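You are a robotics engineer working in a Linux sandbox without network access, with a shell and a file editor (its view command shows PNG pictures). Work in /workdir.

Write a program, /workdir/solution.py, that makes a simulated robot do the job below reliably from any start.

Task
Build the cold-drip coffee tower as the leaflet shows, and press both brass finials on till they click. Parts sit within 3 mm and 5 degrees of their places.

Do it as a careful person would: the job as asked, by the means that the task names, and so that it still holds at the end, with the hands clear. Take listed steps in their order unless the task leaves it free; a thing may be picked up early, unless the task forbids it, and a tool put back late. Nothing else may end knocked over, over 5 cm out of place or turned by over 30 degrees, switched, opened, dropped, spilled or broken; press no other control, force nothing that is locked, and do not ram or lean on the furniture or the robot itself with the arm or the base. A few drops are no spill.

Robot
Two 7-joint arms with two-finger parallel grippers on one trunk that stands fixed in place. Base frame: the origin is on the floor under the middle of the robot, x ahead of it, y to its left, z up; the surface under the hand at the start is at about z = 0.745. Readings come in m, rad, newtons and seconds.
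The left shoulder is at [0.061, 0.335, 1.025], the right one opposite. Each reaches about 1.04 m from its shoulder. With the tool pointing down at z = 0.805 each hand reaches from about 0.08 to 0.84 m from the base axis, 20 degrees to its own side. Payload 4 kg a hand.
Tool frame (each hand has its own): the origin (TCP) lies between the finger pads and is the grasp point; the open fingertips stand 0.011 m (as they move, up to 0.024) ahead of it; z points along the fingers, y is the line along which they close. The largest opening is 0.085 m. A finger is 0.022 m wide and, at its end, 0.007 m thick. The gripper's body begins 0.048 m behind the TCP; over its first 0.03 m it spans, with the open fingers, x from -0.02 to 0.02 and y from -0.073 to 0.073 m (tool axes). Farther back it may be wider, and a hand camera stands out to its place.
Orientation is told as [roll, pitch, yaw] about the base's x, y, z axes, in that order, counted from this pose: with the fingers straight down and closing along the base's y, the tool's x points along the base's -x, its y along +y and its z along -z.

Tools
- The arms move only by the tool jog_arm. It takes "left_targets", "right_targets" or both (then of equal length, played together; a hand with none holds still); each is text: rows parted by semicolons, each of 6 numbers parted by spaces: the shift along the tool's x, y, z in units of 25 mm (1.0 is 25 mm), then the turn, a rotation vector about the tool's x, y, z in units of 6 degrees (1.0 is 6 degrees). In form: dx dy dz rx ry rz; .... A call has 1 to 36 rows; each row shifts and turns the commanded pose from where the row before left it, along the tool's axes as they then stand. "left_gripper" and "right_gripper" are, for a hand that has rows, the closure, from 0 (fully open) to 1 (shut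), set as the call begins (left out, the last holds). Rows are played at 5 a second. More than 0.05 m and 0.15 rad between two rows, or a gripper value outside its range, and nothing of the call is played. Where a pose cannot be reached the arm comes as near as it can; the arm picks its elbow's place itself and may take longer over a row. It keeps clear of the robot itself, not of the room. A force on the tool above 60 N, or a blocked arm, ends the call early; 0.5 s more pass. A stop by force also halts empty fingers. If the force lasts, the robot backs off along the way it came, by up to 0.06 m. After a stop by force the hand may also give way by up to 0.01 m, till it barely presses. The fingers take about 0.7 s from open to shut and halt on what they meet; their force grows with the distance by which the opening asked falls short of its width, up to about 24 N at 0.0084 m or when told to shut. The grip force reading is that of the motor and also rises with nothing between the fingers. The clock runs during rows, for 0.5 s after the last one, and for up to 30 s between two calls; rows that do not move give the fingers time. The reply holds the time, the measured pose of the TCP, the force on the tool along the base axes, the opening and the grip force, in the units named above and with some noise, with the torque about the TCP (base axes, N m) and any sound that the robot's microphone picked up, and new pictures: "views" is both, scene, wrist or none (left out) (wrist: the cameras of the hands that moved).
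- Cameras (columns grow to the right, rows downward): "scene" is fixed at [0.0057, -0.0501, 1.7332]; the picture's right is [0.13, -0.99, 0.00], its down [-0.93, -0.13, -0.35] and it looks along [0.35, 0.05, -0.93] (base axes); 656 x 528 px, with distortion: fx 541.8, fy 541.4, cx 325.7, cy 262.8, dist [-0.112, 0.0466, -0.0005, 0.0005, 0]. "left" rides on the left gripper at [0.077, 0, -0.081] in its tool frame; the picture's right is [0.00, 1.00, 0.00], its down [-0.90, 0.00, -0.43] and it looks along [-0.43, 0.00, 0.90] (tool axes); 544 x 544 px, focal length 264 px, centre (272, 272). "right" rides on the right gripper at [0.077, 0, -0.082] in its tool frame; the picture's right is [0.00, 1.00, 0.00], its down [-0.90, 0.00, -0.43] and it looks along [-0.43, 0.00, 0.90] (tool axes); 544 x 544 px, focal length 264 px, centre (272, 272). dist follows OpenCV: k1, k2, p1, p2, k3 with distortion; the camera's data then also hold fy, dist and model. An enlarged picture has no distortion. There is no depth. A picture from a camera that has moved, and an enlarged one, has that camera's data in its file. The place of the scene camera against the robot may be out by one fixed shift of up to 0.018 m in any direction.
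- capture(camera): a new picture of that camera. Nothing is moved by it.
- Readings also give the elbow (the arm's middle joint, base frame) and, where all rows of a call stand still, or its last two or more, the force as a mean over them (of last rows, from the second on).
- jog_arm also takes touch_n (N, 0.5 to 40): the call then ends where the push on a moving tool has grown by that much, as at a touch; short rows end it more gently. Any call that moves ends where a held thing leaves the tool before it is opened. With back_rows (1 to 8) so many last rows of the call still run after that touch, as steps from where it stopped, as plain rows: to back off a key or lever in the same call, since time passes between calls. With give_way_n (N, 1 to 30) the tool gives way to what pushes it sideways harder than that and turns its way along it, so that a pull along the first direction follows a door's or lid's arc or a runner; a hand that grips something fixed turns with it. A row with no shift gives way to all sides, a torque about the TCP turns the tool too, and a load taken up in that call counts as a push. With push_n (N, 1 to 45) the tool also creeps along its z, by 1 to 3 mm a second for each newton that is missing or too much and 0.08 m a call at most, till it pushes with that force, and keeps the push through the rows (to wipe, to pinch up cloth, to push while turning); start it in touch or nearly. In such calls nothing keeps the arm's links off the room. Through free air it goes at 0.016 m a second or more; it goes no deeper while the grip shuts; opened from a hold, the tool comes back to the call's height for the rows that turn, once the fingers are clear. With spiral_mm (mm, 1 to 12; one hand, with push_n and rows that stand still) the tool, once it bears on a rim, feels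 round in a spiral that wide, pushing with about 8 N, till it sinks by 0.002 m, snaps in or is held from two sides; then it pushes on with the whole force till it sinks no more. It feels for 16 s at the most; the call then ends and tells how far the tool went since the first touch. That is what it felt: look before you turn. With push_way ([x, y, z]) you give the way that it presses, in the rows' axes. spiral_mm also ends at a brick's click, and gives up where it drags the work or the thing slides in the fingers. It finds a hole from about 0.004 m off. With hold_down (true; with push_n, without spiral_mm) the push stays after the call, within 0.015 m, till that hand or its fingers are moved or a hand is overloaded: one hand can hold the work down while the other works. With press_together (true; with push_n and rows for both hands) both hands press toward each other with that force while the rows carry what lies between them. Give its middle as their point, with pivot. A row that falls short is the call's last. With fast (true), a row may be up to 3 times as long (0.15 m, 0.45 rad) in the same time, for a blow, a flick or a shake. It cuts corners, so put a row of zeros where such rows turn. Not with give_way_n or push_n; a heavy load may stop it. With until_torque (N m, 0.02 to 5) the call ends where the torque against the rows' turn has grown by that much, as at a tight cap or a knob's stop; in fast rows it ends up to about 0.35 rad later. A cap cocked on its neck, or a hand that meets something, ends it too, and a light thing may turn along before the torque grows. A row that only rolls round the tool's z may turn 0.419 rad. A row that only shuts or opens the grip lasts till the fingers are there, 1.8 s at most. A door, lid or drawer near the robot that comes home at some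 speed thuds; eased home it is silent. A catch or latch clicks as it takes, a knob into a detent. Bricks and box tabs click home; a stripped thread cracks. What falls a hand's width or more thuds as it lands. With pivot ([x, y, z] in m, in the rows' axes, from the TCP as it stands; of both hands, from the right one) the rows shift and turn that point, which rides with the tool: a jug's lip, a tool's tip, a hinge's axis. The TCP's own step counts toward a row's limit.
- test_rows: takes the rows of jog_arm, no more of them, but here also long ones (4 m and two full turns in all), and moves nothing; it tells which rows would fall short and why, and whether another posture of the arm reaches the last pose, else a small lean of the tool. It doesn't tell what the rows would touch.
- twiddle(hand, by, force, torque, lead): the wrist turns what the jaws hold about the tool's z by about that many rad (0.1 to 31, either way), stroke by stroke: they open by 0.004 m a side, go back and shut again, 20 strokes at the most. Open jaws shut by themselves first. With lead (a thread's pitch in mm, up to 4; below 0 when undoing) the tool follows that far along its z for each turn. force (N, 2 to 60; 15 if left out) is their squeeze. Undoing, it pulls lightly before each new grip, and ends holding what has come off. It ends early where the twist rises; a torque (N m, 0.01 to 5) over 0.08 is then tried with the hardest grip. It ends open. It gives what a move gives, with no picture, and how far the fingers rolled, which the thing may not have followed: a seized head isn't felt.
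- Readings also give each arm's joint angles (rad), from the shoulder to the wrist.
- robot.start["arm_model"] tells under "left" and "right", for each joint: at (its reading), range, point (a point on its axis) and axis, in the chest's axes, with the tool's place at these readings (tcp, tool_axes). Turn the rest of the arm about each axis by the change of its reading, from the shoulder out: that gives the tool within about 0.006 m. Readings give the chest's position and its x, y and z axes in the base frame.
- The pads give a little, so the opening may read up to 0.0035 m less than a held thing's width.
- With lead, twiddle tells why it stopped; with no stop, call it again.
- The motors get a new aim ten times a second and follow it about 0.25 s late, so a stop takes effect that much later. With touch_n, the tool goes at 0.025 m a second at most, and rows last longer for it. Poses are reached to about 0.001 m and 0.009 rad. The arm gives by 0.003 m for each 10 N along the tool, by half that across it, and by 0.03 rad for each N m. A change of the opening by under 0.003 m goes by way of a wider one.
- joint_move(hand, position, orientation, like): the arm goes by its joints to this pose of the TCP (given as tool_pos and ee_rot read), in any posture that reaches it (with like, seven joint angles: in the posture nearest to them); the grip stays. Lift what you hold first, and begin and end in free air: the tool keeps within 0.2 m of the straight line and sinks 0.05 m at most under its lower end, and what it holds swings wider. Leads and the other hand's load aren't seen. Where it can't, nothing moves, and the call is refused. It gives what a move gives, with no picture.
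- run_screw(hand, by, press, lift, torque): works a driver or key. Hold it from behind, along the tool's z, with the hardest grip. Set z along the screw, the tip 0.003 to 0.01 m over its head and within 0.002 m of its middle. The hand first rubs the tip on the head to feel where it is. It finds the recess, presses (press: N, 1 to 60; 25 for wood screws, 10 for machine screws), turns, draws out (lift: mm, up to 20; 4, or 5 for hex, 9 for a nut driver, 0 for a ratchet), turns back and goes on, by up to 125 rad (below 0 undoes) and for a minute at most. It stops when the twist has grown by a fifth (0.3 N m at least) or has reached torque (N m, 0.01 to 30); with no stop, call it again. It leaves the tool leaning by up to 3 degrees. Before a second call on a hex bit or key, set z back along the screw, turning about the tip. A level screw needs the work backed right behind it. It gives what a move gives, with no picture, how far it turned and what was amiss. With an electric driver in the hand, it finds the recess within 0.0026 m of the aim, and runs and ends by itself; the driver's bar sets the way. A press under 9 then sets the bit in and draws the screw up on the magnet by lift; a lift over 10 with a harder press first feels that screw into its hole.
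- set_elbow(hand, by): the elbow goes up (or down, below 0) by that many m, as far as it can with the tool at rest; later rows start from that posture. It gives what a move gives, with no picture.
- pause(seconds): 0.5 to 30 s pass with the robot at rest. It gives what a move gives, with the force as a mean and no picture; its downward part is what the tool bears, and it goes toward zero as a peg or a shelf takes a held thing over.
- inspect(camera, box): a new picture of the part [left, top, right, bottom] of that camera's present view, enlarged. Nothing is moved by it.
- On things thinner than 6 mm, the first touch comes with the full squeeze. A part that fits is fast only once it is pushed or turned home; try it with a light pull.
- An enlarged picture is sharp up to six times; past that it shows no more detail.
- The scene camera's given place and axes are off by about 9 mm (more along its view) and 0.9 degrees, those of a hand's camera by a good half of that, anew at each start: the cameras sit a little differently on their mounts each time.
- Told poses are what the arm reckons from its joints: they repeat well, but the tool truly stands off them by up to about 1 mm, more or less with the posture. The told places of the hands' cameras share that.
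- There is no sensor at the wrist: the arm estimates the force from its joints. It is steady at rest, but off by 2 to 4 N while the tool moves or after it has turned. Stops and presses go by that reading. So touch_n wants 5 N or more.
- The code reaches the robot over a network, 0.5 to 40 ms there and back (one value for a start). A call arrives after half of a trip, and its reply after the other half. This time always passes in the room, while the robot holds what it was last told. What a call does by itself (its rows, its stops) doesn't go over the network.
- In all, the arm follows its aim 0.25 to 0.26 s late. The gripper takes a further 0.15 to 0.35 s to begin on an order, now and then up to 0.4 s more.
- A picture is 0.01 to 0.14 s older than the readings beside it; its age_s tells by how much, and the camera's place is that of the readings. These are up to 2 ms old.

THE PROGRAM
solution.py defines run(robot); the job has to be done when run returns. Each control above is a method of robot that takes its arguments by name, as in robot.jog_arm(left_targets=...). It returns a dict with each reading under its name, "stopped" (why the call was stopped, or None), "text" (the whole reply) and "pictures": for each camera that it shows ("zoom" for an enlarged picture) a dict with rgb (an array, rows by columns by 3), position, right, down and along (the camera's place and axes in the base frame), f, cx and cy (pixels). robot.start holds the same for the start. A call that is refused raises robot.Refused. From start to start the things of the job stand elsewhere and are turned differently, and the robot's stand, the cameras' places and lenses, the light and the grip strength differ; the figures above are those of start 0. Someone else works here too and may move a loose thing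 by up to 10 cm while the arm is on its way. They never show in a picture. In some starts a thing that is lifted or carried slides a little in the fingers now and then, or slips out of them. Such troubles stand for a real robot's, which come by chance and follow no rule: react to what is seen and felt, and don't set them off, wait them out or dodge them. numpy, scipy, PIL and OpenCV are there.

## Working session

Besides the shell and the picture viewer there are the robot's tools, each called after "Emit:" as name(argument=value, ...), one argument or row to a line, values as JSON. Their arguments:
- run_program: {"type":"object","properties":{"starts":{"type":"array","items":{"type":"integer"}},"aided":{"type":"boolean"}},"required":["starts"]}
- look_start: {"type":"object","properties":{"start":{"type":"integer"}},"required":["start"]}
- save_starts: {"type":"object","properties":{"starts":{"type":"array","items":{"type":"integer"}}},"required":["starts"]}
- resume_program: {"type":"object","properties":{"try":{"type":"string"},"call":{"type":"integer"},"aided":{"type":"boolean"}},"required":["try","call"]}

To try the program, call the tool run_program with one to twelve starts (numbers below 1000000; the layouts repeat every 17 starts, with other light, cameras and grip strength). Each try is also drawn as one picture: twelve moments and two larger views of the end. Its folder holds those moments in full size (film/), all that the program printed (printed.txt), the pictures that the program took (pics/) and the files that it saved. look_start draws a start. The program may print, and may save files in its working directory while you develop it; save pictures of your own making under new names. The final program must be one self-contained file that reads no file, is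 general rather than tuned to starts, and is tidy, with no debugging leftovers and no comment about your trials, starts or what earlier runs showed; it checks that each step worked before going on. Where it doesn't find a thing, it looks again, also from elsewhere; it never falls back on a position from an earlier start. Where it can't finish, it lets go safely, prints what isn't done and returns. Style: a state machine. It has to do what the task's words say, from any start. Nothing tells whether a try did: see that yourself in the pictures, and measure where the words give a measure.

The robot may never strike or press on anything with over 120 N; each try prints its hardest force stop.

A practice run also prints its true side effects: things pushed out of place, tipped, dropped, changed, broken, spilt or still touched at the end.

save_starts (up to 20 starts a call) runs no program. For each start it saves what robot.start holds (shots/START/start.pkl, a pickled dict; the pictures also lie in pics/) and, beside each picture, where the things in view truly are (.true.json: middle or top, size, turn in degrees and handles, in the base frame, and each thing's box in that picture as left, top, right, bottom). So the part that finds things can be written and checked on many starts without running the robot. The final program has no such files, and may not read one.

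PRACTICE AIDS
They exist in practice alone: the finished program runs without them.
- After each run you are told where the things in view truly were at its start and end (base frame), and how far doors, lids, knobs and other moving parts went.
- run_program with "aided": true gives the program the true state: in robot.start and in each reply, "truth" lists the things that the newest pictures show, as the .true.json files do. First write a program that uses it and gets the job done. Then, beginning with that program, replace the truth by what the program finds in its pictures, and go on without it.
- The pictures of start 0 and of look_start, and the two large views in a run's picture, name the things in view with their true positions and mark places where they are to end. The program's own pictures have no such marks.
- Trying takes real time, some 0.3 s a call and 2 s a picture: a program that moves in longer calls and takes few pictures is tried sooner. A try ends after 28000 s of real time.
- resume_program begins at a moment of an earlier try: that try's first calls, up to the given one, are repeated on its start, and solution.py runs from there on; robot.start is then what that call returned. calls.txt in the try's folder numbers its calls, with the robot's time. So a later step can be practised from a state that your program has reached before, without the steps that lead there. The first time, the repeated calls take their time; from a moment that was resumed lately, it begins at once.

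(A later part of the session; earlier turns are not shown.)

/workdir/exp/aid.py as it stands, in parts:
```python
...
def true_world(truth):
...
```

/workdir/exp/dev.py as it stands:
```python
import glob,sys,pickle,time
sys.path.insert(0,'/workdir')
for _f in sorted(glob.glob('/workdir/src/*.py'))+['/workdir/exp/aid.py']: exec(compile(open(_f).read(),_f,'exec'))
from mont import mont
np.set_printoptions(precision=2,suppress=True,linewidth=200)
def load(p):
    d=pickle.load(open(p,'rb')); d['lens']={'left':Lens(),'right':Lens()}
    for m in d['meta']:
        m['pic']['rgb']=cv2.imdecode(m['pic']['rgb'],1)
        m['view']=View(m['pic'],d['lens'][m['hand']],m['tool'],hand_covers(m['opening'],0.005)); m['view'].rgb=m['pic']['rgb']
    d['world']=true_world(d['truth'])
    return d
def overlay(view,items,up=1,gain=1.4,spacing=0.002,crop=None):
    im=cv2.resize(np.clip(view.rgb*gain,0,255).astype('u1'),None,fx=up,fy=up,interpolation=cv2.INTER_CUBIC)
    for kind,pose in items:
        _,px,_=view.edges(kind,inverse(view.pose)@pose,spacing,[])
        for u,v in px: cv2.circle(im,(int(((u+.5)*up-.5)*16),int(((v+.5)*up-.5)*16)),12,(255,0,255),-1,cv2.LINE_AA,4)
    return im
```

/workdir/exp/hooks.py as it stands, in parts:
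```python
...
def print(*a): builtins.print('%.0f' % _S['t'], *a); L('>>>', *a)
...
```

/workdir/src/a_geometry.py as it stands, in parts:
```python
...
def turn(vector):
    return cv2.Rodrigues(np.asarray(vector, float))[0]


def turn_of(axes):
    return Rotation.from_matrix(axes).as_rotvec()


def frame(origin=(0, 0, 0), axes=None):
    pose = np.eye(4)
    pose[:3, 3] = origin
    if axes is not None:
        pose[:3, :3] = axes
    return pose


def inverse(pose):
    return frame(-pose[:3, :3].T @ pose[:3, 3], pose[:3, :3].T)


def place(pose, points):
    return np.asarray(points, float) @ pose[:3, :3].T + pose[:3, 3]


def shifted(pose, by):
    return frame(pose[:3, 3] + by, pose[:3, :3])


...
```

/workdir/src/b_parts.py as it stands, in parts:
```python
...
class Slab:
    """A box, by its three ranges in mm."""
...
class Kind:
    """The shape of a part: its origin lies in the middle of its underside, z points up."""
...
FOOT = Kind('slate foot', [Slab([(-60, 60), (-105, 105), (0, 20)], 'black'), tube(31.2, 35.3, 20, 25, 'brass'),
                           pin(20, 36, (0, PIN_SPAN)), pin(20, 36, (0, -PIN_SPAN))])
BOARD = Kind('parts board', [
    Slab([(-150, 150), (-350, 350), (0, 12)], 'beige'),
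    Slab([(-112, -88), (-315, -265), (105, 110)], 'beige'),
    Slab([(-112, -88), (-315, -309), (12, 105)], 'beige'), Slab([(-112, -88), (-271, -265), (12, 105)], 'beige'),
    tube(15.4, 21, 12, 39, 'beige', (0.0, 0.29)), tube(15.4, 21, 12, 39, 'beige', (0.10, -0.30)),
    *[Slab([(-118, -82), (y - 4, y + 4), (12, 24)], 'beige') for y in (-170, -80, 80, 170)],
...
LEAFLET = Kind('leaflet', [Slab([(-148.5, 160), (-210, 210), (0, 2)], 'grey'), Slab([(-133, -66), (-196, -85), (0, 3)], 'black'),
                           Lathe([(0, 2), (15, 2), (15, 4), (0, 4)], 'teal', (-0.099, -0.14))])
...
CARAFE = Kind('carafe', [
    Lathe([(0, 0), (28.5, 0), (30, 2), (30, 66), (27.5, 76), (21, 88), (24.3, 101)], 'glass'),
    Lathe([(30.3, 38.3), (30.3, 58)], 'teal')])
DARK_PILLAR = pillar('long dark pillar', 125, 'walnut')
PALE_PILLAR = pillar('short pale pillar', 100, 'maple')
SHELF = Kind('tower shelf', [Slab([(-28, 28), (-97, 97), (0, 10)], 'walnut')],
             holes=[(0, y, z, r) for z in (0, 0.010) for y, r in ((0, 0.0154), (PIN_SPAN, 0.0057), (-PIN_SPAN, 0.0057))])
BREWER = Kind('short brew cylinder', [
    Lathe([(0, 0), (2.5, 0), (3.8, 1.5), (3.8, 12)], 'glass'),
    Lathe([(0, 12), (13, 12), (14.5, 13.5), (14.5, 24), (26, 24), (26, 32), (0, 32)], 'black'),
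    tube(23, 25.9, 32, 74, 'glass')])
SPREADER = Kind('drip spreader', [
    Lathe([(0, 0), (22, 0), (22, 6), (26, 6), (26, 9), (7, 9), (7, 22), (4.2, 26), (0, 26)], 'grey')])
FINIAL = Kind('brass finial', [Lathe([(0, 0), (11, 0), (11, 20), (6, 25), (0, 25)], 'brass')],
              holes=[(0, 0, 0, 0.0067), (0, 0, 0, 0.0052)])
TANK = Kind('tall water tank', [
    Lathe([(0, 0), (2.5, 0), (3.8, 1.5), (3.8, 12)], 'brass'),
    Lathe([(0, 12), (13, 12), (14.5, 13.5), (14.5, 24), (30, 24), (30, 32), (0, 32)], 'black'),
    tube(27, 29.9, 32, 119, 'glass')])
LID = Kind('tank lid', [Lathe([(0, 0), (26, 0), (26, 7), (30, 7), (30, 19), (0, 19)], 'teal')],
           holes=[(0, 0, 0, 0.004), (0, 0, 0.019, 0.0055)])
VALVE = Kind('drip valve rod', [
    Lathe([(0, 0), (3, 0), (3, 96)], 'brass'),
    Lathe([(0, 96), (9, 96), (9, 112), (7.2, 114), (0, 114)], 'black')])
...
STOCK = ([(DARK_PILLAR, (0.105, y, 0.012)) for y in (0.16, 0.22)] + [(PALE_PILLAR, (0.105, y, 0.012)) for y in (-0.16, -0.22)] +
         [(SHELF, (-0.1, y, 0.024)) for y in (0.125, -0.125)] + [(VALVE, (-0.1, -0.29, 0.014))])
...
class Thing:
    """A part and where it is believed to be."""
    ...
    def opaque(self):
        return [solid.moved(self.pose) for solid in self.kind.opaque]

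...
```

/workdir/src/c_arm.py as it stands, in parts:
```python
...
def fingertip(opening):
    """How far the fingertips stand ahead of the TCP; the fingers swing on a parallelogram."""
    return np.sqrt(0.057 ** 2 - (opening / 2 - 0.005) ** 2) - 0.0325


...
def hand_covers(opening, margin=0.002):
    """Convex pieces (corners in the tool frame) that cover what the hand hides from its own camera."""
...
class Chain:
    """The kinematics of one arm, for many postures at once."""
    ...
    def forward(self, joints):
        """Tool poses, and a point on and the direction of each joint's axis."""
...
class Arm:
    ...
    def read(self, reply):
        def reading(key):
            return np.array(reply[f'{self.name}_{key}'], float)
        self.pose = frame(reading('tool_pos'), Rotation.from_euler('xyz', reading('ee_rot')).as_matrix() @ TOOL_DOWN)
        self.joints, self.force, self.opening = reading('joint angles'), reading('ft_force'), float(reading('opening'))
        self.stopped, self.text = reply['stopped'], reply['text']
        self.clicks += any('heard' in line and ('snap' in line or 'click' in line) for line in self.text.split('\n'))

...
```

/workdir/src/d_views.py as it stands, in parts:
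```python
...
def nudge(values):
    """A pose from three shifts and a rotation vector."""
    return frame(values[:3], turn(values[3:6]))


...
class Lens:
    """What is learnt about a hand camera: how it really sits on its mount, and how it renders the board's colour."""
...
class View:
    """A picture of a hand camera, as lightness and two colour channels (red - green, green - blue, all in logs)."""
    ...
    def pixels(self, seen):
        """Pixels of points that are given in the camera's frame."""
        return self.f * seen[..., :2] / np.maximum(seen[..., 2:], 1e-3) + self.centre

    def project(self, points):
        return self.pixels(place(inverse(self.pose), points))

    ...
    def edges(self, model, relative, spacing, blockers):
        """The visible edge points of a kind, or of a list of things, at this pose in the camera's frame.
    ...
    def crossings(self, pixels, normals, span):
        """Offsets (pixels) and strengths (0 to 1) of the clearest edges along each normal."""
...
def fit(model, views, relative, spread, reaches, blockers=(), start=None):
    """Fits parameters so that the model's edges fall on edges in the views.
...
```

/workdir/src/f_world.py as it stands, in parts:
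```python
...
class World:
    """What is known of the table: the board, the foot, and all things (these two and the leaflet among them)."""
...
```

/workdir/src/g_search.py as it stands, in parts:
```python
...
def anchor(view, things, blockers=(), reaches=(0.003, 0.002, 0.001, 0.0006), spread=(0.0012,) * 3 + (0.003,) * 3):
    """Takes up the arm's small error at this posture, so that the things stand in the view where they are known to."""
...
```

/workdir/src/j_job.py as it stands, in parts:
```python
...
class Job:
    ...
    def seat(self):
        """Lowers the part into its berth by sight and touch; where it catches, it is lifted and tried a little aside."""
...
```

View /workdir/runs/012_start17/film.png

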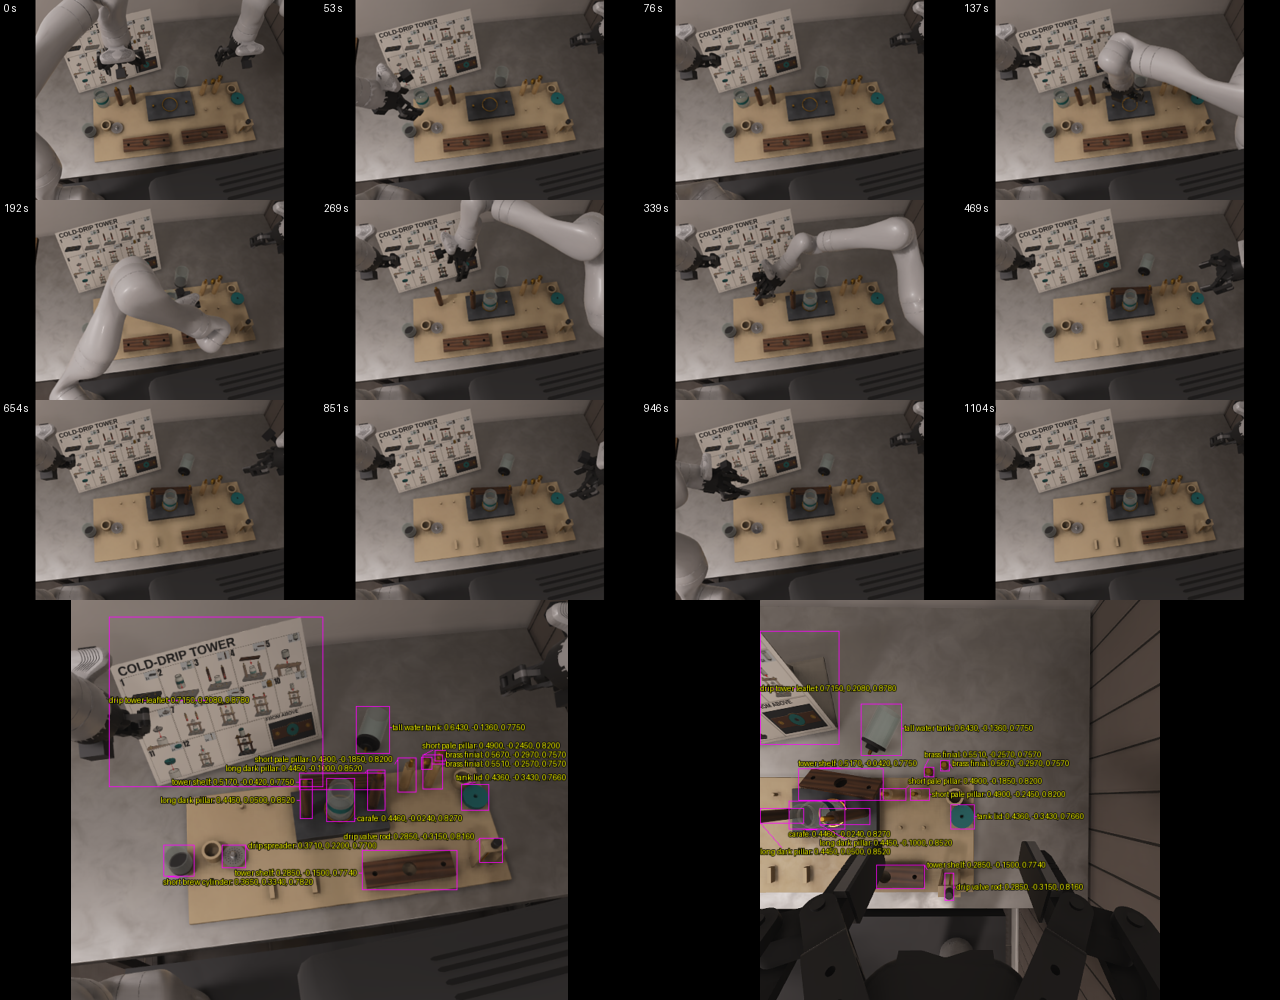

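```bash
cd /workdir && cat exp/aid.py mont.py && cat >> exp/dev.py <<'EOF'
KINDS = {k.name: k for k in (FOOT, BOARD, LEAFLET, CARAFE, DARK_PILLAR, PALE_PILLAR, SHELF, BREWER, SPREADER, FINIAL, TANK, LID, VALVE)}
class Shots:
    def __init__(s, run):
        s.raw = pickle.load(open(glob.glob('/workdir/runs/%s*/shots.pkl' % run)[0], 'rb')); s.lens = {'left': Lens(), 'right': Lens()}
        for m in s.raw: s.lens[m['hand']].seat = m['seat']; s.lens[m['hand']].tint = m['tint']
    def view(s, i):
        m = s.raw[i]; p = dict(m['pic']); p['rgb'] = cv2.imdecode(p['rgb'], 1)
        v = View(p, s.lens[m['hand']], m['tool'], hand_covers(m['opening'], 0.003)); v.rgb = p['rgb']; v.number = i
        return v
    def world(s, i):
        th = [Thing(KINDS[n], p.copy(), b) for n, p, b in s.raw[i]['things']]
        w = World(*th[:3]); w.things = th; return w
def show(ims, cols, size=544, name='/tmp/m.png'):
    ims = [cv2.resize(im, (size, size), interpolation=cv2.INTER_AREA) for im in ims]
    ims += [ims[0] * 0] * (-len(ims) % cols)
    cv2.imwrite(name, np.vstack([np.hstack(ims[i:i + cols]) for i in range(0, len(ims), cols)])[..., ::-1])
EOF
cat > /tmp/a.py <<'EOF'
exec(open('/workdir/exp/dev.py').read())
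S=Shots('012')
ims=[]
for i in (21,22,27,33,34,47,53,54):
    m=S.raw[i]; v=S.view(i); w=S.world(i)
    print(i, v.rgb.shape, v.f)
    ims.append(overlay(v,[(w.things[m['load']].kind, m['tool']@m['hold']),(FOOT,w.foot.pose)],spacing=0.004))
show(ims,4,480)
EOF
python3 /tmp/a.py
```

```text
import pickle, time
KINDS={k.name:k for k in (FOOT,BOARD,CARAFE,DARK_PILLAR,PALE_PILLAR,SHELF,BREWER,SPREADER,FINIAL,TANK,LID,VALVE)}
def true_pose(t):
    k=KINDS[t['name']]
    yaw,tilt=np.radians([t['yaw'],t['tilt']])
    if not k.round: R=turn([0,0,yaw+np.pi/2])
    else: R=turn([0,0,yaw])@turn([tilt,0,0])
    return frame(np.array(t['centre'])-R[:,2]*k.height/2,R)
def true_world(truth):
    T=[Thing(KINDS[t['name']],true_pose(t)) for t in truth if t['name'] in KINDS and 'board' not in t['name']]
    foot=[t for t in T if t.kind is FOOT][0]; foot.built=True
    board=Thing(BOARD,shifted(foot.pose,[-0.06,0,-0.012]),True)
    l=[t for t in truth if 'leaflet' in t['name']]
    c,yaw=(l[0]['centre'],l[0]['yaw']) if l else (foot.pose[:3,3]+[0.25,0.24,0],-95)
    w=World(board,foot,Thing(LEAFLET,frame([c[0],c[1],0.745],turn([0,0,np.radians(yaw+90)]))@frame([-0.0935,0,0],turn([0,-LEAFLET_SLOPE,0]))@frame([0.1485,0,0]),True))
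    w.things+=[t for t in T if t is not foot]
    return w
import sys
from PIL import Image, ImageDraw
def mont(fs,out,cols=3,w=656,h=528,label=True):
    rows=(len(fs)+cols-1)//cols
    W=Image.new('RGB',(w*cols,h*rows))
    for j,f in enumerate(fs):
        im=Image.open(f).convert('RGB') if isinstance(f,str) else Image.fromarray(f)
        s=min(w/im.width,h/im.height); im=im.resize((int(im.width*s),int(im.height*s)),Image.LANCZOS)
        if label and isinstance(f,str): ImageDraw.Draw(im).text((3,3),f.split('/')[-1],fill=(255,255,0))
        W.paste(im,((j%cols)*w,(j//cols)*h))
    W.save(out)
if __name__=='__main__':
    cols,w,h=map(int,sys.argv[1:4]); mont(sys.argv[4:],'/tmp/m.png',cols,w,h)
21 (544, 544, 3) 532.1
22 (544, 544, 3) 552.6
27 (544, 544, 3) 835.3
33 (544, 544, 3) 898.0
34 (544, 544, 3) 772.5
47 (544, 544, 3) 886.9
53 (544, 544, 3) 301.8
54 (544, 544, 3) 299.3
```

View /tmp/m.png

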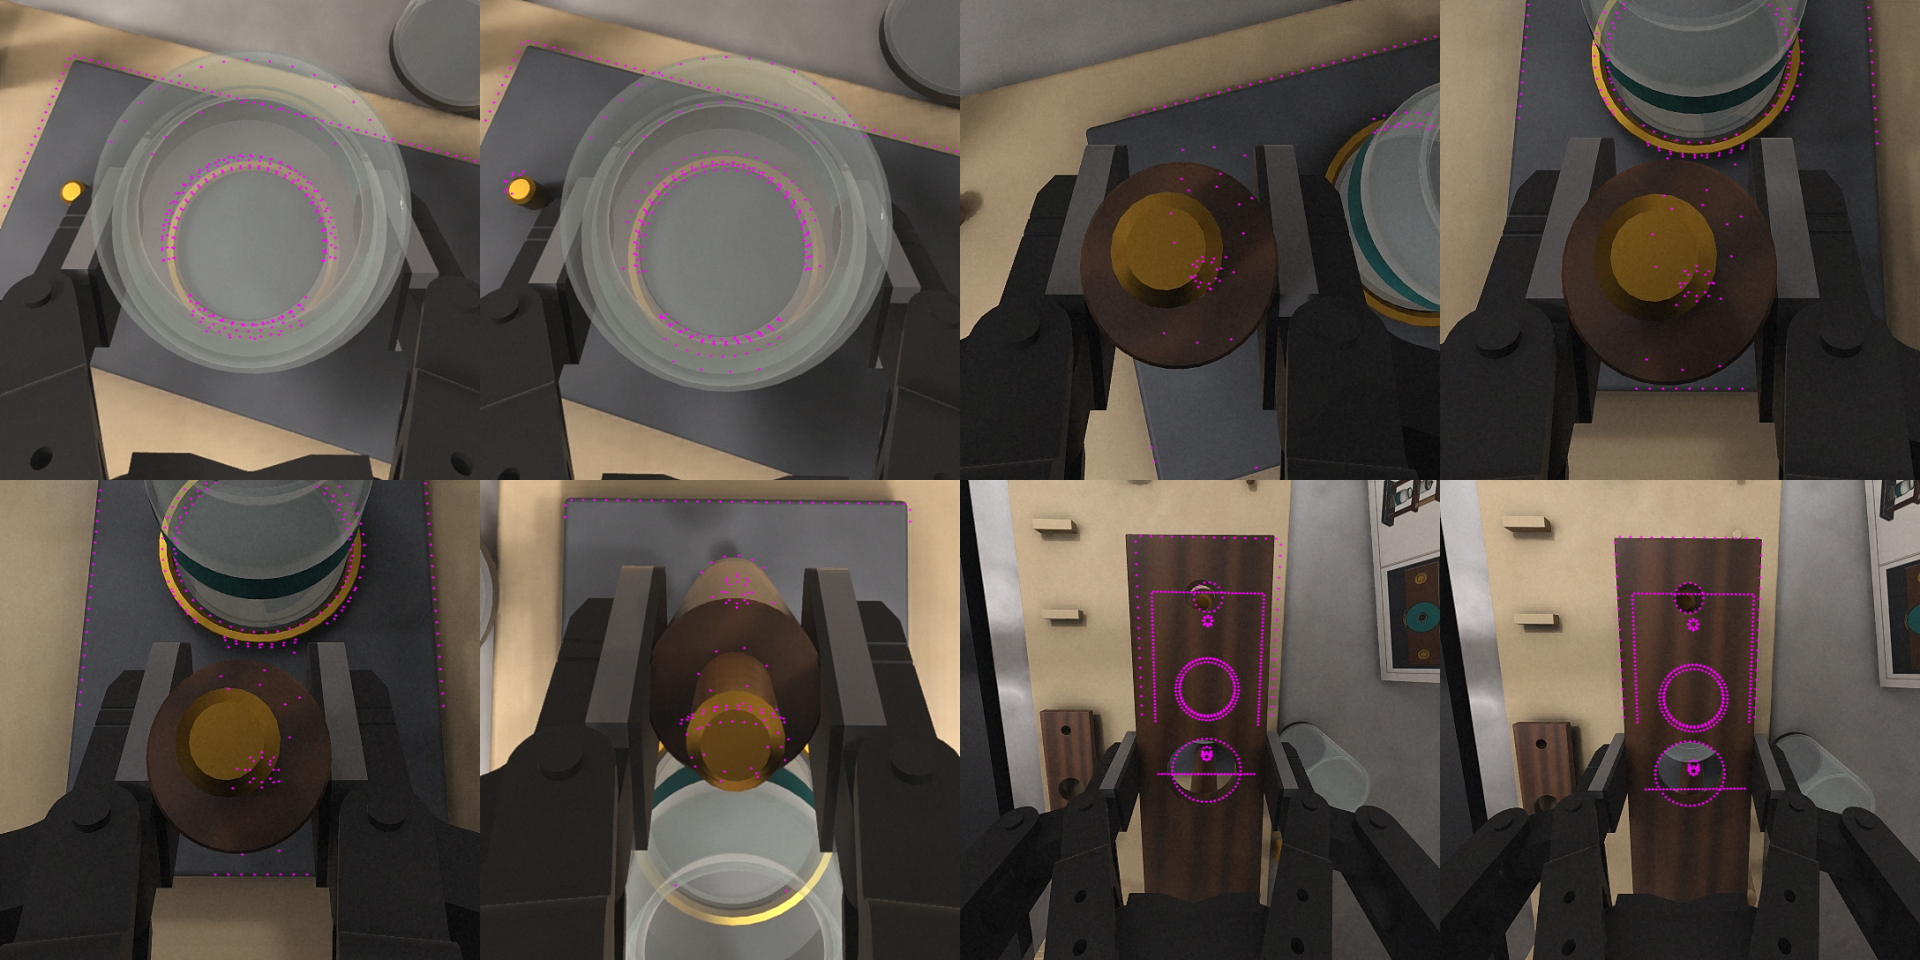

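```bash
cd /workdir && cat > /tmp/a.py <<'EOF'
exec(open('/workdir/exp/dev.py').read())
S=Shots('012')
w=S.world(20)
tf=frame((0.445,-0.025,0.757))
for h in ('left','right'):
    ids=[i for i in range(18) if S.raw[i]['hand']==h]
    vs=[S.view(i) for i in ids]
    print(h,'seat',S.lens[h].seat[:3,3]*1000,np.degrees(turn_of(S.lens[h].seat[:3,:3])))
    values,support=fit(FOOT,vs,lambda v,view: inverse(view.told@nudge(v))@tf,[0.004]*3+[0.008]*3,(0.012, 0.008, 0.005, 0.003, 0.002, 0.001, 0.0005, 0.0005))
    print(' truth fit',values[:3]*1000,np.degrees(values[3:]),support)
    S.lens[h].seat=nudge(values)
    for v in vs:
        t=v.tool
        s=anchor(v,[Thing(FOOT,tf)])
        print('  ',v.number,'heading %.0f lean %.0f'%(np.degrees(np.arctan2(-t[0,1],t[1,1]))-180,np.degrees(np.arccos(-t[2,2]))),'f %.0f'%v.f,'sup %.2f'%s,(place(v.drift,tf[:3,3])-tf[:3,3])*1000, len(v.edges(FOOT,inverse(v.pose)@tf,0.004,())[0]))
EOF
python3 /tmp/a.py
```

```text
left seat [-0.24 -0.22 -4.33] [-0.38 -0.4  -0.57]
 truth fit [ 0.69  0.42 -5.6 ] [-0.3  -0.48 -0.43] 0.5470539919351346
   0 heading -360 lean 25 f 264 sup 0.65 [ 0.12 -0.02  1.13] 396
   2 heading -0 lean 0 f 401 sup 0.00 [0. 0. 0.] 0
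   3 heading -45 lean 40 f 413 sup 0.59 [0.28 1.33 0.6 ] 338
   4 heading -360 lean 10 f 410 sup 0.74 [-0.93  0.78  0.15] 326
   5 heading -60 lean 30 f 418 sup 0.67 [-0.18 -0.04  0.36] 474
   6 heading -90 lean 40 f 584 sup 0.74 [-0.3  -0.84  0.09] 415
   7 heading -105 lean 30 f 553 sup 0.67 [-0.25 -1.33 -0.67] 404
   8 heading -120 lean 0 f 476 sup 0.81 [ 0.08 -0.73 -0.63] 364
   9 heading -345 lean 10 f 485 sup 0.80 [-1.04 -0.18 -0.45] 363
right seat [ 0.86 -5.61 -6.23] [-0.46  0.92 -0.18]
 truth fit [-2.78 -2.44 -3.75] [-0.46  1.36 -0.05] 0.43549280717749417
   1 heading -360 lean 25 f 264 sup 0.70 [ 1.05 -2.57 -0.52] 396
   10 heading -0 lean 0 f 401 sup 0.00 [0. 0. 0.] 0
   11 heading -360 lean 20 f 406 sup 0.79 [ 2.44 -2.79 -0.72] 113
   12 heading -360 lean 10 f 410 sup 0.74 [ 3.29 -3.79  0.21] 333
   13 heading -300 lean 30 f 415 sup 0.66 [-0.45 -1.07  0.82] 475
   14 heading -270 lean 40 f 584 sup 0.66 [-0.68 -0.61  1.42] 409
   15 heading -255 lean 30 f 553 sup 0.70 [-0.09 -0.95  1.61] 368
   16 heading -240 lean 0 f 479 sup 0.76 [ 0.06  0.58 -0.17] 365
   17 heading -30 lean 10 f 495 sup 0.77 [ 1.69 -6.17  0.51] 365
```

```bash
cd /workdir && cat > /tmp/a.py <<'EOF'
exec(open('/workdir/exp/dev.py').read())
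from scipy.optimize import least_squares
S=Shots('012')
tf=frame((0.445,-0.025,0.757))
tw=true_world(S.raw[20]['truth']+[t for t in S.raw[5]['truth']])
things=[Thing(FOOT,tf),Thing(BOARD,shifted(tf,[-0.06,0,-0.012]))]+[Thing(k,shifted(tf,[-0.06,0,-0.012])@frame(at)) for k,at in STOCK]
ims=[]
for h in ('left','right'):
    ids=[i for i in range(18) if S.raw[i]['hand']==h]
    vs=[S.view(i) for i in ids]
    data=[]
    for v in vs:
        s=anchor(v,things,(),(0.006,0.004,0.003,0.002,0.001,0.0006,0.0006),(0.005,)*3+(0.02,)*3)
        seat=inverse(v.told)@v.pose
        print('  ',v.number,'sup %.2f'%s,seat[:3,3]*1000,np.degrees(turn_of(seat[:3,:3])))
        pts,px,n=v.edges(things,inverse(v.pose),0.01,())
        data.append((v,pts,px,n))
    def res(x):
        return np.concatenate([((v.pixels(place(inverse(v.told@nudge(x[:6]))@frame(tf[:3,3])@nudge(x[6:])@frame(-tf[:3,3]),p))-px)*n).sum(1)*0.35/v.f*1000 for v,p,px,n in data]+[x[6:]*W])
    for W in (1e6,1):
        r=least_squares(res,np.zeros(12),x_scale=1e-3)
        print(h,'seat',r.x[:3]*1000,np.degrees(r.x[3:6]),'world',r.x[6:9]*1000,np.degrees(r.x[9:]),'rms',r.fun.std())
EOF
python3 /tmp/a.py
```

```text
   0 sup 0.64 [-0.74  0.41 -4.76] [-0.36 -0.25 -0.62]
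   2 sup 0.67 [ 2.04  2.32 -6.37] [-0.31 -0.63 -0.73]
   3 sup 0.58 [ 2.49 -2.95 -7.48] [-0.63 -0.66 -0.49]
   4 sup 0.67 [ 0.03  2.63 -4.42] [-0.16 -0.36 -0.55]
   5 sup 0.64 [ 0.86 -0.41 -4.82] [-0.33 -0.38 -0.57]
   6 sup 0.69 [ 1.91 -0.25 -4.27] [-0.22 -0.67 -0.43]
   7 sup 0.70 [ 1.85 -2.11 -4.75] [-0.5  -0.71 -0.48]
   8 sup 0.80 [ 2.53 -2.68 -5.36] [-0.72 -0.82 -0.8 ]
   9 sup 0.77 [-1.82  3.73 -3.66] [ 0.21 -0.   -0.46]
left seat [-0.23 -0.53 -4.59] [-0.41 -0.3  -0.51] world [ 0.  0. -0.] [-0.  0. -0.] rms 0.6104828131707397
left seat [-0.45 -0.46 -3.49] [-0.38 -0.34 -0.57] world [ 0.58  0.64 -1.32] [ 0.01  0.19 -0.01] rms 0.2584806096605303
   1 sup 0.64 [ 4.13 -4.48 -3.56] [-0.43  0.93 -0.18]
   10 sup 0.57 [ 5.12 -4.11 -4.81] [-0.37  0.81 -0.1 ]
   11 sup 0.63 [ 3.33 -4.31 -5.02] [-0.43  1.12 -0.14]
   12 sup 0.57 [ 2.31 -5.73 -5.16] [-0.52  1.14  0.  ]
   13 sup 0.60 [ 4.96 -3.27 -3.93] [-0.62  0.47 -0.22]
   14 sup 0.71 [ 0.93 -1.11 -4.31] [-0.24  0.7  -0.34]
   15 sup 0.71 [ 0.68 -1.69 -4.39] [-0.38  0.75 -0.27]
   16 sup 0.76 [ 0.2  -4.77 -3.64] [-0.8   0.88 -0.08]
   17 sup 0.75 [ 6.65 -2.86 -4.2 ] [ 0.32  0.47 -0.25]
right seat [-1.3  -3.28 -4.73] [-0.33  1.41 -0.16] world [0. 0. 0.] [-0. -0. -0.] rms 1.7026130465663807
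right seat [ 2.41 -5.25 -4.55] [-0.39  0.7  -0.28] world [0.46 3.69 0.81] [0.08 0.   0.07] rms 0.5526702084424776
```

```bash
cd /workdir && cat > /tmp/a.py <<'EOF'
exec(open('/workdir/exp/dev.py').read())
S=Shots('012')
for i,m in enumerate(S.raw):
    if m['load'] is not None:
        n=m['things'][m['load']][0]; k=KINDS[n]
        mid=place(m['tool']@m['hold'],k.middle)
        t=min([t for t in m['truth'] if t['name']==n],key=lambda t:np.linalg.norm(t['centre']-mid))
        print(i,m['hand'],n,'true in tool',place(inverse(m['tool']),t['centre'])*1000,'believed',place(m['hold'],k.middle)*1000,'closing',m['tool'][:3,1])
EOF
python3 /tmp/a.py
```

```text
21 left carafe true in tool [-1.77  0.2  11.44] believed [-2.83 -0.03 10.38] closing [ 0.26 -0.97 -0.  ]
22 left carafe true in tool [-1.86 -0.18 11.78] believed [-3.26  0.98 13.04] closing [ 0.26 -0.97 -0.  ]
27 right long dark pillar true in tool [-15.42  -0.79  19.22] believed [-14.2   -0.33  21.72] closing [-0.26 -0.97 -0.  ]
28 right long dark pillar true in tool [-15.99  -0.35  19.2 ] believed [-15.9   -2.13  20.39] closing [-0.26 -0.97 -0.  ]
33 right long dark pillar true in tool [-15.34  -0.54  18.04] believed [-13.71  -0.28  20.63] closing [1. 0. 0.]
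34 right long dark pillar true in tool [-15.21  -0.66  17.62] believed [-5.95 -0.85 12.02] closing [1. 0. 0.]
35 right long dark pillar true in tool [-15.7   -0.59  18.14] believed [-2.1  -1.46  8.78] closing [1. 0. 0.]
36 right long dark pillar true in tool [-15.14  -0.69  18.16] believed [-0.67 -1.89  8.28] closing [1. 0. 0.]
37 right long dark pillar true in tool [-15.78  -0.93  18.03] believed [ 0.15 -2.12  7.53] closing [ 1. -0. -0.]
38 right long dark pillar true in tool [-15.72  -0.53  18.4 ] believed [ 3.16 -1.85  3.71] closing [1. 0. 0.]
39 right long dark pillar true in tool [-14.69  -1.    18.29] believed [ 1.21 -1.89  7.01] closing [ 1.   -0.01  0.  ]
40 right long dark pillar true in tool [-15.48  -1.23  18.45] believed [ 1.16 -1.91  7.29] closing [ 1.   -0.01  0.01]
41 right long dark pillar true in tool [-14.66  -0.44  19.05] believed [ 1.91 -2.12  6.39] closing [ 1.   -0.01 -0.  ]
42 right long dark pillar true in tool [-15.84  -0.9   17.09] believed [ 7.22 -1.15  2.84] closing [0.97 0.26 0.02]
43 right long dark pillar true in tool [-14.87  -0.66  16.79] believed [-0.43 -2.16  9.89] closing [0.97 0.25 0.01]
47 left long dark pillar true in tool [-17.18   0.11  40.32] believed [-17.83  -0.06  39.96] closing [-1. -0.  0.]
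48 left long dark pillar true in tool [-17.14  -0.52  39.83] believed [-17.84  -0.16  38.84] closing [-1. -0. -0.]
53 right tower shelf true in tool [-4.79 -0.44 10.1 ] believed [-2.07 -0.56 10.48] closing [1.   0.01 0.  ]
54 right tower shelf true in tool [-5.02  0.05 10.54] believed [-1.01 -2.59  7.87] closing [ 1. -0.  0.]
```

```bash
cd /workdir && cat > /tmp/b.py <<'EOF'
exec(open('/workdir/exp/dev.py').read())
from scipy.optimize import least_squares
S=Shots('012')
st=pickle.load(open('shots/0/start.pkl','rb'))
tf=frame((0.445,-0.025,0.757))
things=[Thing(FOOT,tf),Thing(BOARD,shifted(tf,[-0.06,0,-0.012]))]
out={}
for h in ('left','right'):
    ids=[i for i in range(80) if S.raw[i]['hand']==h and S.raw[i]['load'] is None and S.raw[i]['pic']['f']<700]
    data=[]
    for i in ids:
        v=S.view(i); w=S.world(max(i,18)); bl=w.opaque(w.things[:2])
        s=anchor(v,things,bl,(0.006,0.004,0.003,0.002,0.001,0.0006,0.0006),(0.003,)*3+(0.008,)*3)
        pts,px,n=v.edges(things,inverse(v.pose),0.01,bl)
        off,strength=v.crossings(px,n,3); j=np.abs(off+99*(strength<0.3)).argmin(1); o=off[np.arange(len(j)),j]; ok=(strength[np.arange(len(j)),j]>0.3)&(np.abs(o)<1.5)
        if s>0.5: data.append(dict(i=i,told=v.told,tool=v.tool,f=v.f,c=v.centre,pts=pts[ok],px=(px+o[:,None]*n)[ok],n=n[ok],q=S.raw[i]['joints']))
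    out[h]=data; print(h,len(ids),len(data))
pickle.dump(out,open('/tmp/cal.pkl','wb'))
EOF
python3 /tmp/b.py
cat > /tmp/a.py <<'EOF'
exec(open('/workdir/exp/dev.py').read())
from scipy.optimize import least_squares
D=pickle.load(open('/tmp/cal.pkl','rb'))
st=pickle.load(open('shots/0/start.pkl','rb'))
tf=frame((0.445,-0.025,0.757))
for h,data in D.items():
    ch=Chain(st['arm_model'][h], frame(st['chest position'], np.array(st['chest axes']).T))
    for d in data:
        _,p,a=ch.forward(d['q'][None]); d['p'],d['a']=p[0],a[0]
    def cam(x,d):
        w=d['a'].T@x[6:13]; t=np.cross(d['p'],d['a']).T@x[6:13]
        return frame(tf[:3,3])@nudge(x[13:19])@frame(-tf[:3,3])@frame(t,turn(w))@d['told']@nudge(x[:6])
    def res(x):
        r=[]
        for d in data:
            s=place(inverse(cam(x,d)),d['pts']); u=s[:,:2]/s[:,2:]
            u=u*(1+x[19]+x[20]*(u**2).sum(1,keepdims=True))
            r.append(((d['f']*u+d['c']-d['px'])*d['n']).sum(1)*s[:,2]/d['f']*1000)
        return np.concatenate(r+[x[6:]/P])
    for name,P in dict(none=np.full(15,1e-7),joints=np.r_[np.full(7,0.003),np.full(8,1e-7)],world=np.r_[np.full(7,1e-7),np.full(6,0.003),1e-7,1e-7],both=np.r_[np.full(13,0.003),1e-7,1e-7],lens=np.r_[np.full(13,1e-7),.01,.01],all=np.r_[np.full(13,0.003),.01,.01]).items():
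        r=least_squares(res,np.zeros(21),x_scale=np.r_[np.full(6,1e-3),P])
        print(h,name,'rms %.3f'%r.fun.std(),'seat',r.x[:3]*1000,np.degrees(r.x[3:6]),'dq',r.x[6:13]*1000,'w',r.x[13:19]*1000,r.x[19:]*100)
EOF
python3 /tmp/a.py
```

```text
left 25 25
right 27 27
left none rms 0.920 seat [-0.43 -0.68 -5.35] [-0.44 -0.29 -0.46] dq [ 0. -0. -0.  0. -0.  0. -0.] w [-0. -0.  0.  0.  0.  0.] [-0. -0.]
left joints rms 0.781 seat [-0.3  -0.08 -4.65] [-0.39 -0.38 -0.51] dq [ 2.55 -0.28  1.09 -1.73  0.13  2.44 -2.  ] w [-0. -0.  0.  0.  0.  0.] [-0. -0.]
left world rms 0.768 seat [-0.85 -0.59 -3.5 ] [-0.4  -0.29 -0.51] dq [ 0. -0.  0. -0.  0. -0. -0.] w [-0.69 -0.44  1.67  0.33  0.55 -0.52] [-0. -0.]
left both rms 0.753 seat [-1.03 -0.16 -3.19] [-0.34 -0.27 -0.52] dq [ 1.12 -0.28  0.49 -1.76  0.3   1.45 -0.67] w [-0.87 -0.22  1.17  1.87  1.1  -0.14] [-0. -0.]
left lens rms 0.903 seat [ 0.1  -1.31 -3.49] [-0.53 -0.37 -0.46] dq [ 0. -0. -0.  0. -0.  0. -0.] w [-0. -0.  0.  0.  0.  0.] [-0.38 -0.38]
left all rms 0.752 seat [-0.85 -0.27 -2.91] [-0.36 -0.29 -0.52] dq [ 1.08 -0.25  0.45 -1.75  0.3   1.46 -0.7 ] w [-0.83 -0.25  1.07  2.01  1.11 -0.12] [-0.06 -0.13]
right none rms 1.862 seat [-0.53 -3.38 -4.73] [-0.36  1.28 -0.13] dq [-0.  0.  0.  0.  0.  0.  0.] w [-0. -0. -0.  0.  0.  0.] [-0. -0.]
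right joints rms 0.831 seat [ 2.99 -2.67 -6.7 ] [-0.06  0.75 -0.31] dq [-4.37  5.08 -3.51  0.67  4.29 -0.04 -2.73] w [-0. -0.  0.  0.  0.  0.] [-0. -0.]
right world rms 1.003 seat [ 2.28 -5.29 -6.12] [-0.37  0.79 -0.37] dq [-0. -0. -0. -0.  0.  0.  0.] w [-0.48 -3.43 -1.82  1.04  6.63 -3.44] [-0. -0.]
right both rms 0.758 seat [ 3.55 -3.48 -5.36] [-0.16  0.59 -0.17] dq [-2.05  1.48 -3.2   0.1   3.5   0.19  0.47] w [-0.18 -1.78 -0.47 -1.07  5.19 -1.15] [-0. -0.]
right lens rms 1.814 seat [-1.51 -4.14  0.66] [-0.48  1.45 -0.12] dq [-0.  0.  0.  0.  0.  0.  0.] w [-0. -0. -0.  0.  0.  0.] [-0.98 -1.26]
right all rms 0.752 seat [ 3.18 -3.68 -3.69] [-0.2   0.63 -0.14] dq [-2.31  1.07 -3.49  0.45  3.49  0.08  1.03] w [-0.08 -1.75 -0.7  -0.65  5.17 -1.28] [-0.42 -0.26]
```

```bash
cd /workdir && cat > /tmp/a.py <<'EOF'
exec(open('/workdir/exp/dev.py').read())
S=Shots('012')
def pads(opening):
    h,t=opening*500,fingertip(opening)*1000
    return Kind('pads',[Slab([(-11,11),sorted((s*h,s*(h+7))),(t-37.5,t)],'grey') for s in (-1,1)])
ims=[]
for i in (0,1,20,46,23,49):
    m=S.raw[i]; v=S.view(i); v.free[:]=1
    im=overlay(v,[(pads(m['opening']),m['tool'])],up=2,gain=1.8,spacing=0.003)
    print(i,m['opening'],v.f)
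    ims.append(im)
show(ims,3,660)
EOF
python3 /tmp/a.py
```

```text
0 0.0852 264.1
1 0.0852 264.1
20 0.0764 355.6
46 0.0404 312.3
23 0.076 264.1
49 0.0404 264.1
```

View /tmp/m.png

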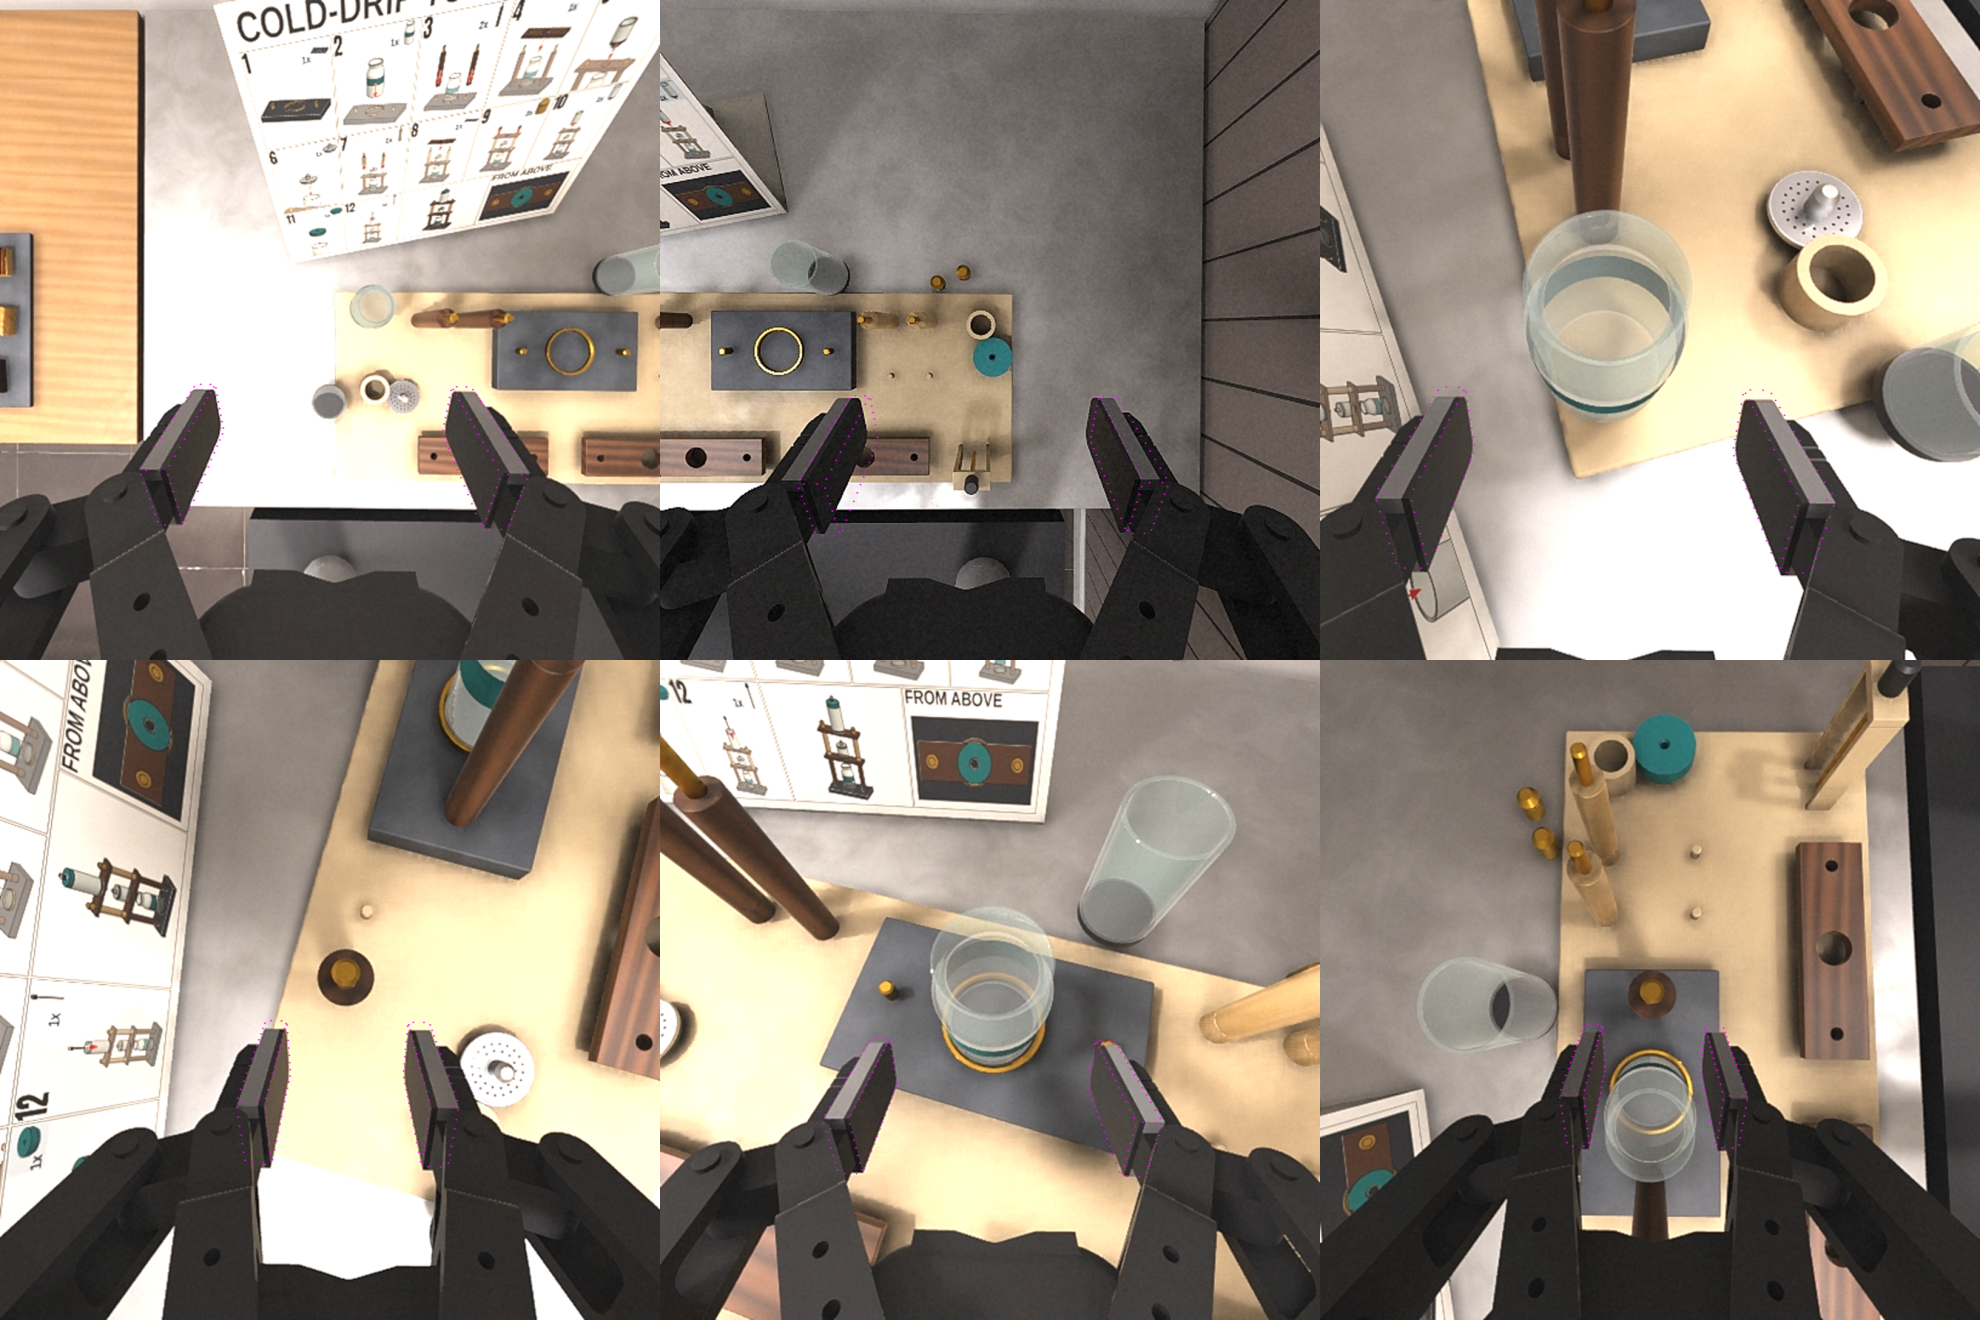

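```bash
cd /workdir && cat > /tmp/a.py <<'EOF'
exec(open('/workdir/exp/dev.py').read())
S=Shots('012')
def pads(opening):
    h,t=opening*500,fingertip(opening)*1000
    return Kind('pads',[Slab([(-11,11),sorted((s*h,s*(h+7))),(t-37.5,t)],'grey') for s in (-1,1)])
ims=[]
for i,s in ((20,1),(20,-1),(46,1),(47,1),(22,-1),(0,-1)):
    m=S.raw[i]; v=S.view(i); v.free[:]=1
    im=overlay(v,[(pads(m['opening']),m['tool'])],up=5,gain=2.4,spacing=0.003)
    c=v.project(place(m['tool'],[0,s*(m['opening']/2+0.003),fingertip(m['opening'])-0.02]))*5; r=int(v.f*0.3*5)
    ims.append(cv2.getRectSubPix(im,(2*r,2*r),tuple(c)))
show(ims,3,660)
EOF
python3 /tmp/a.py
```

```text
(no output)
```

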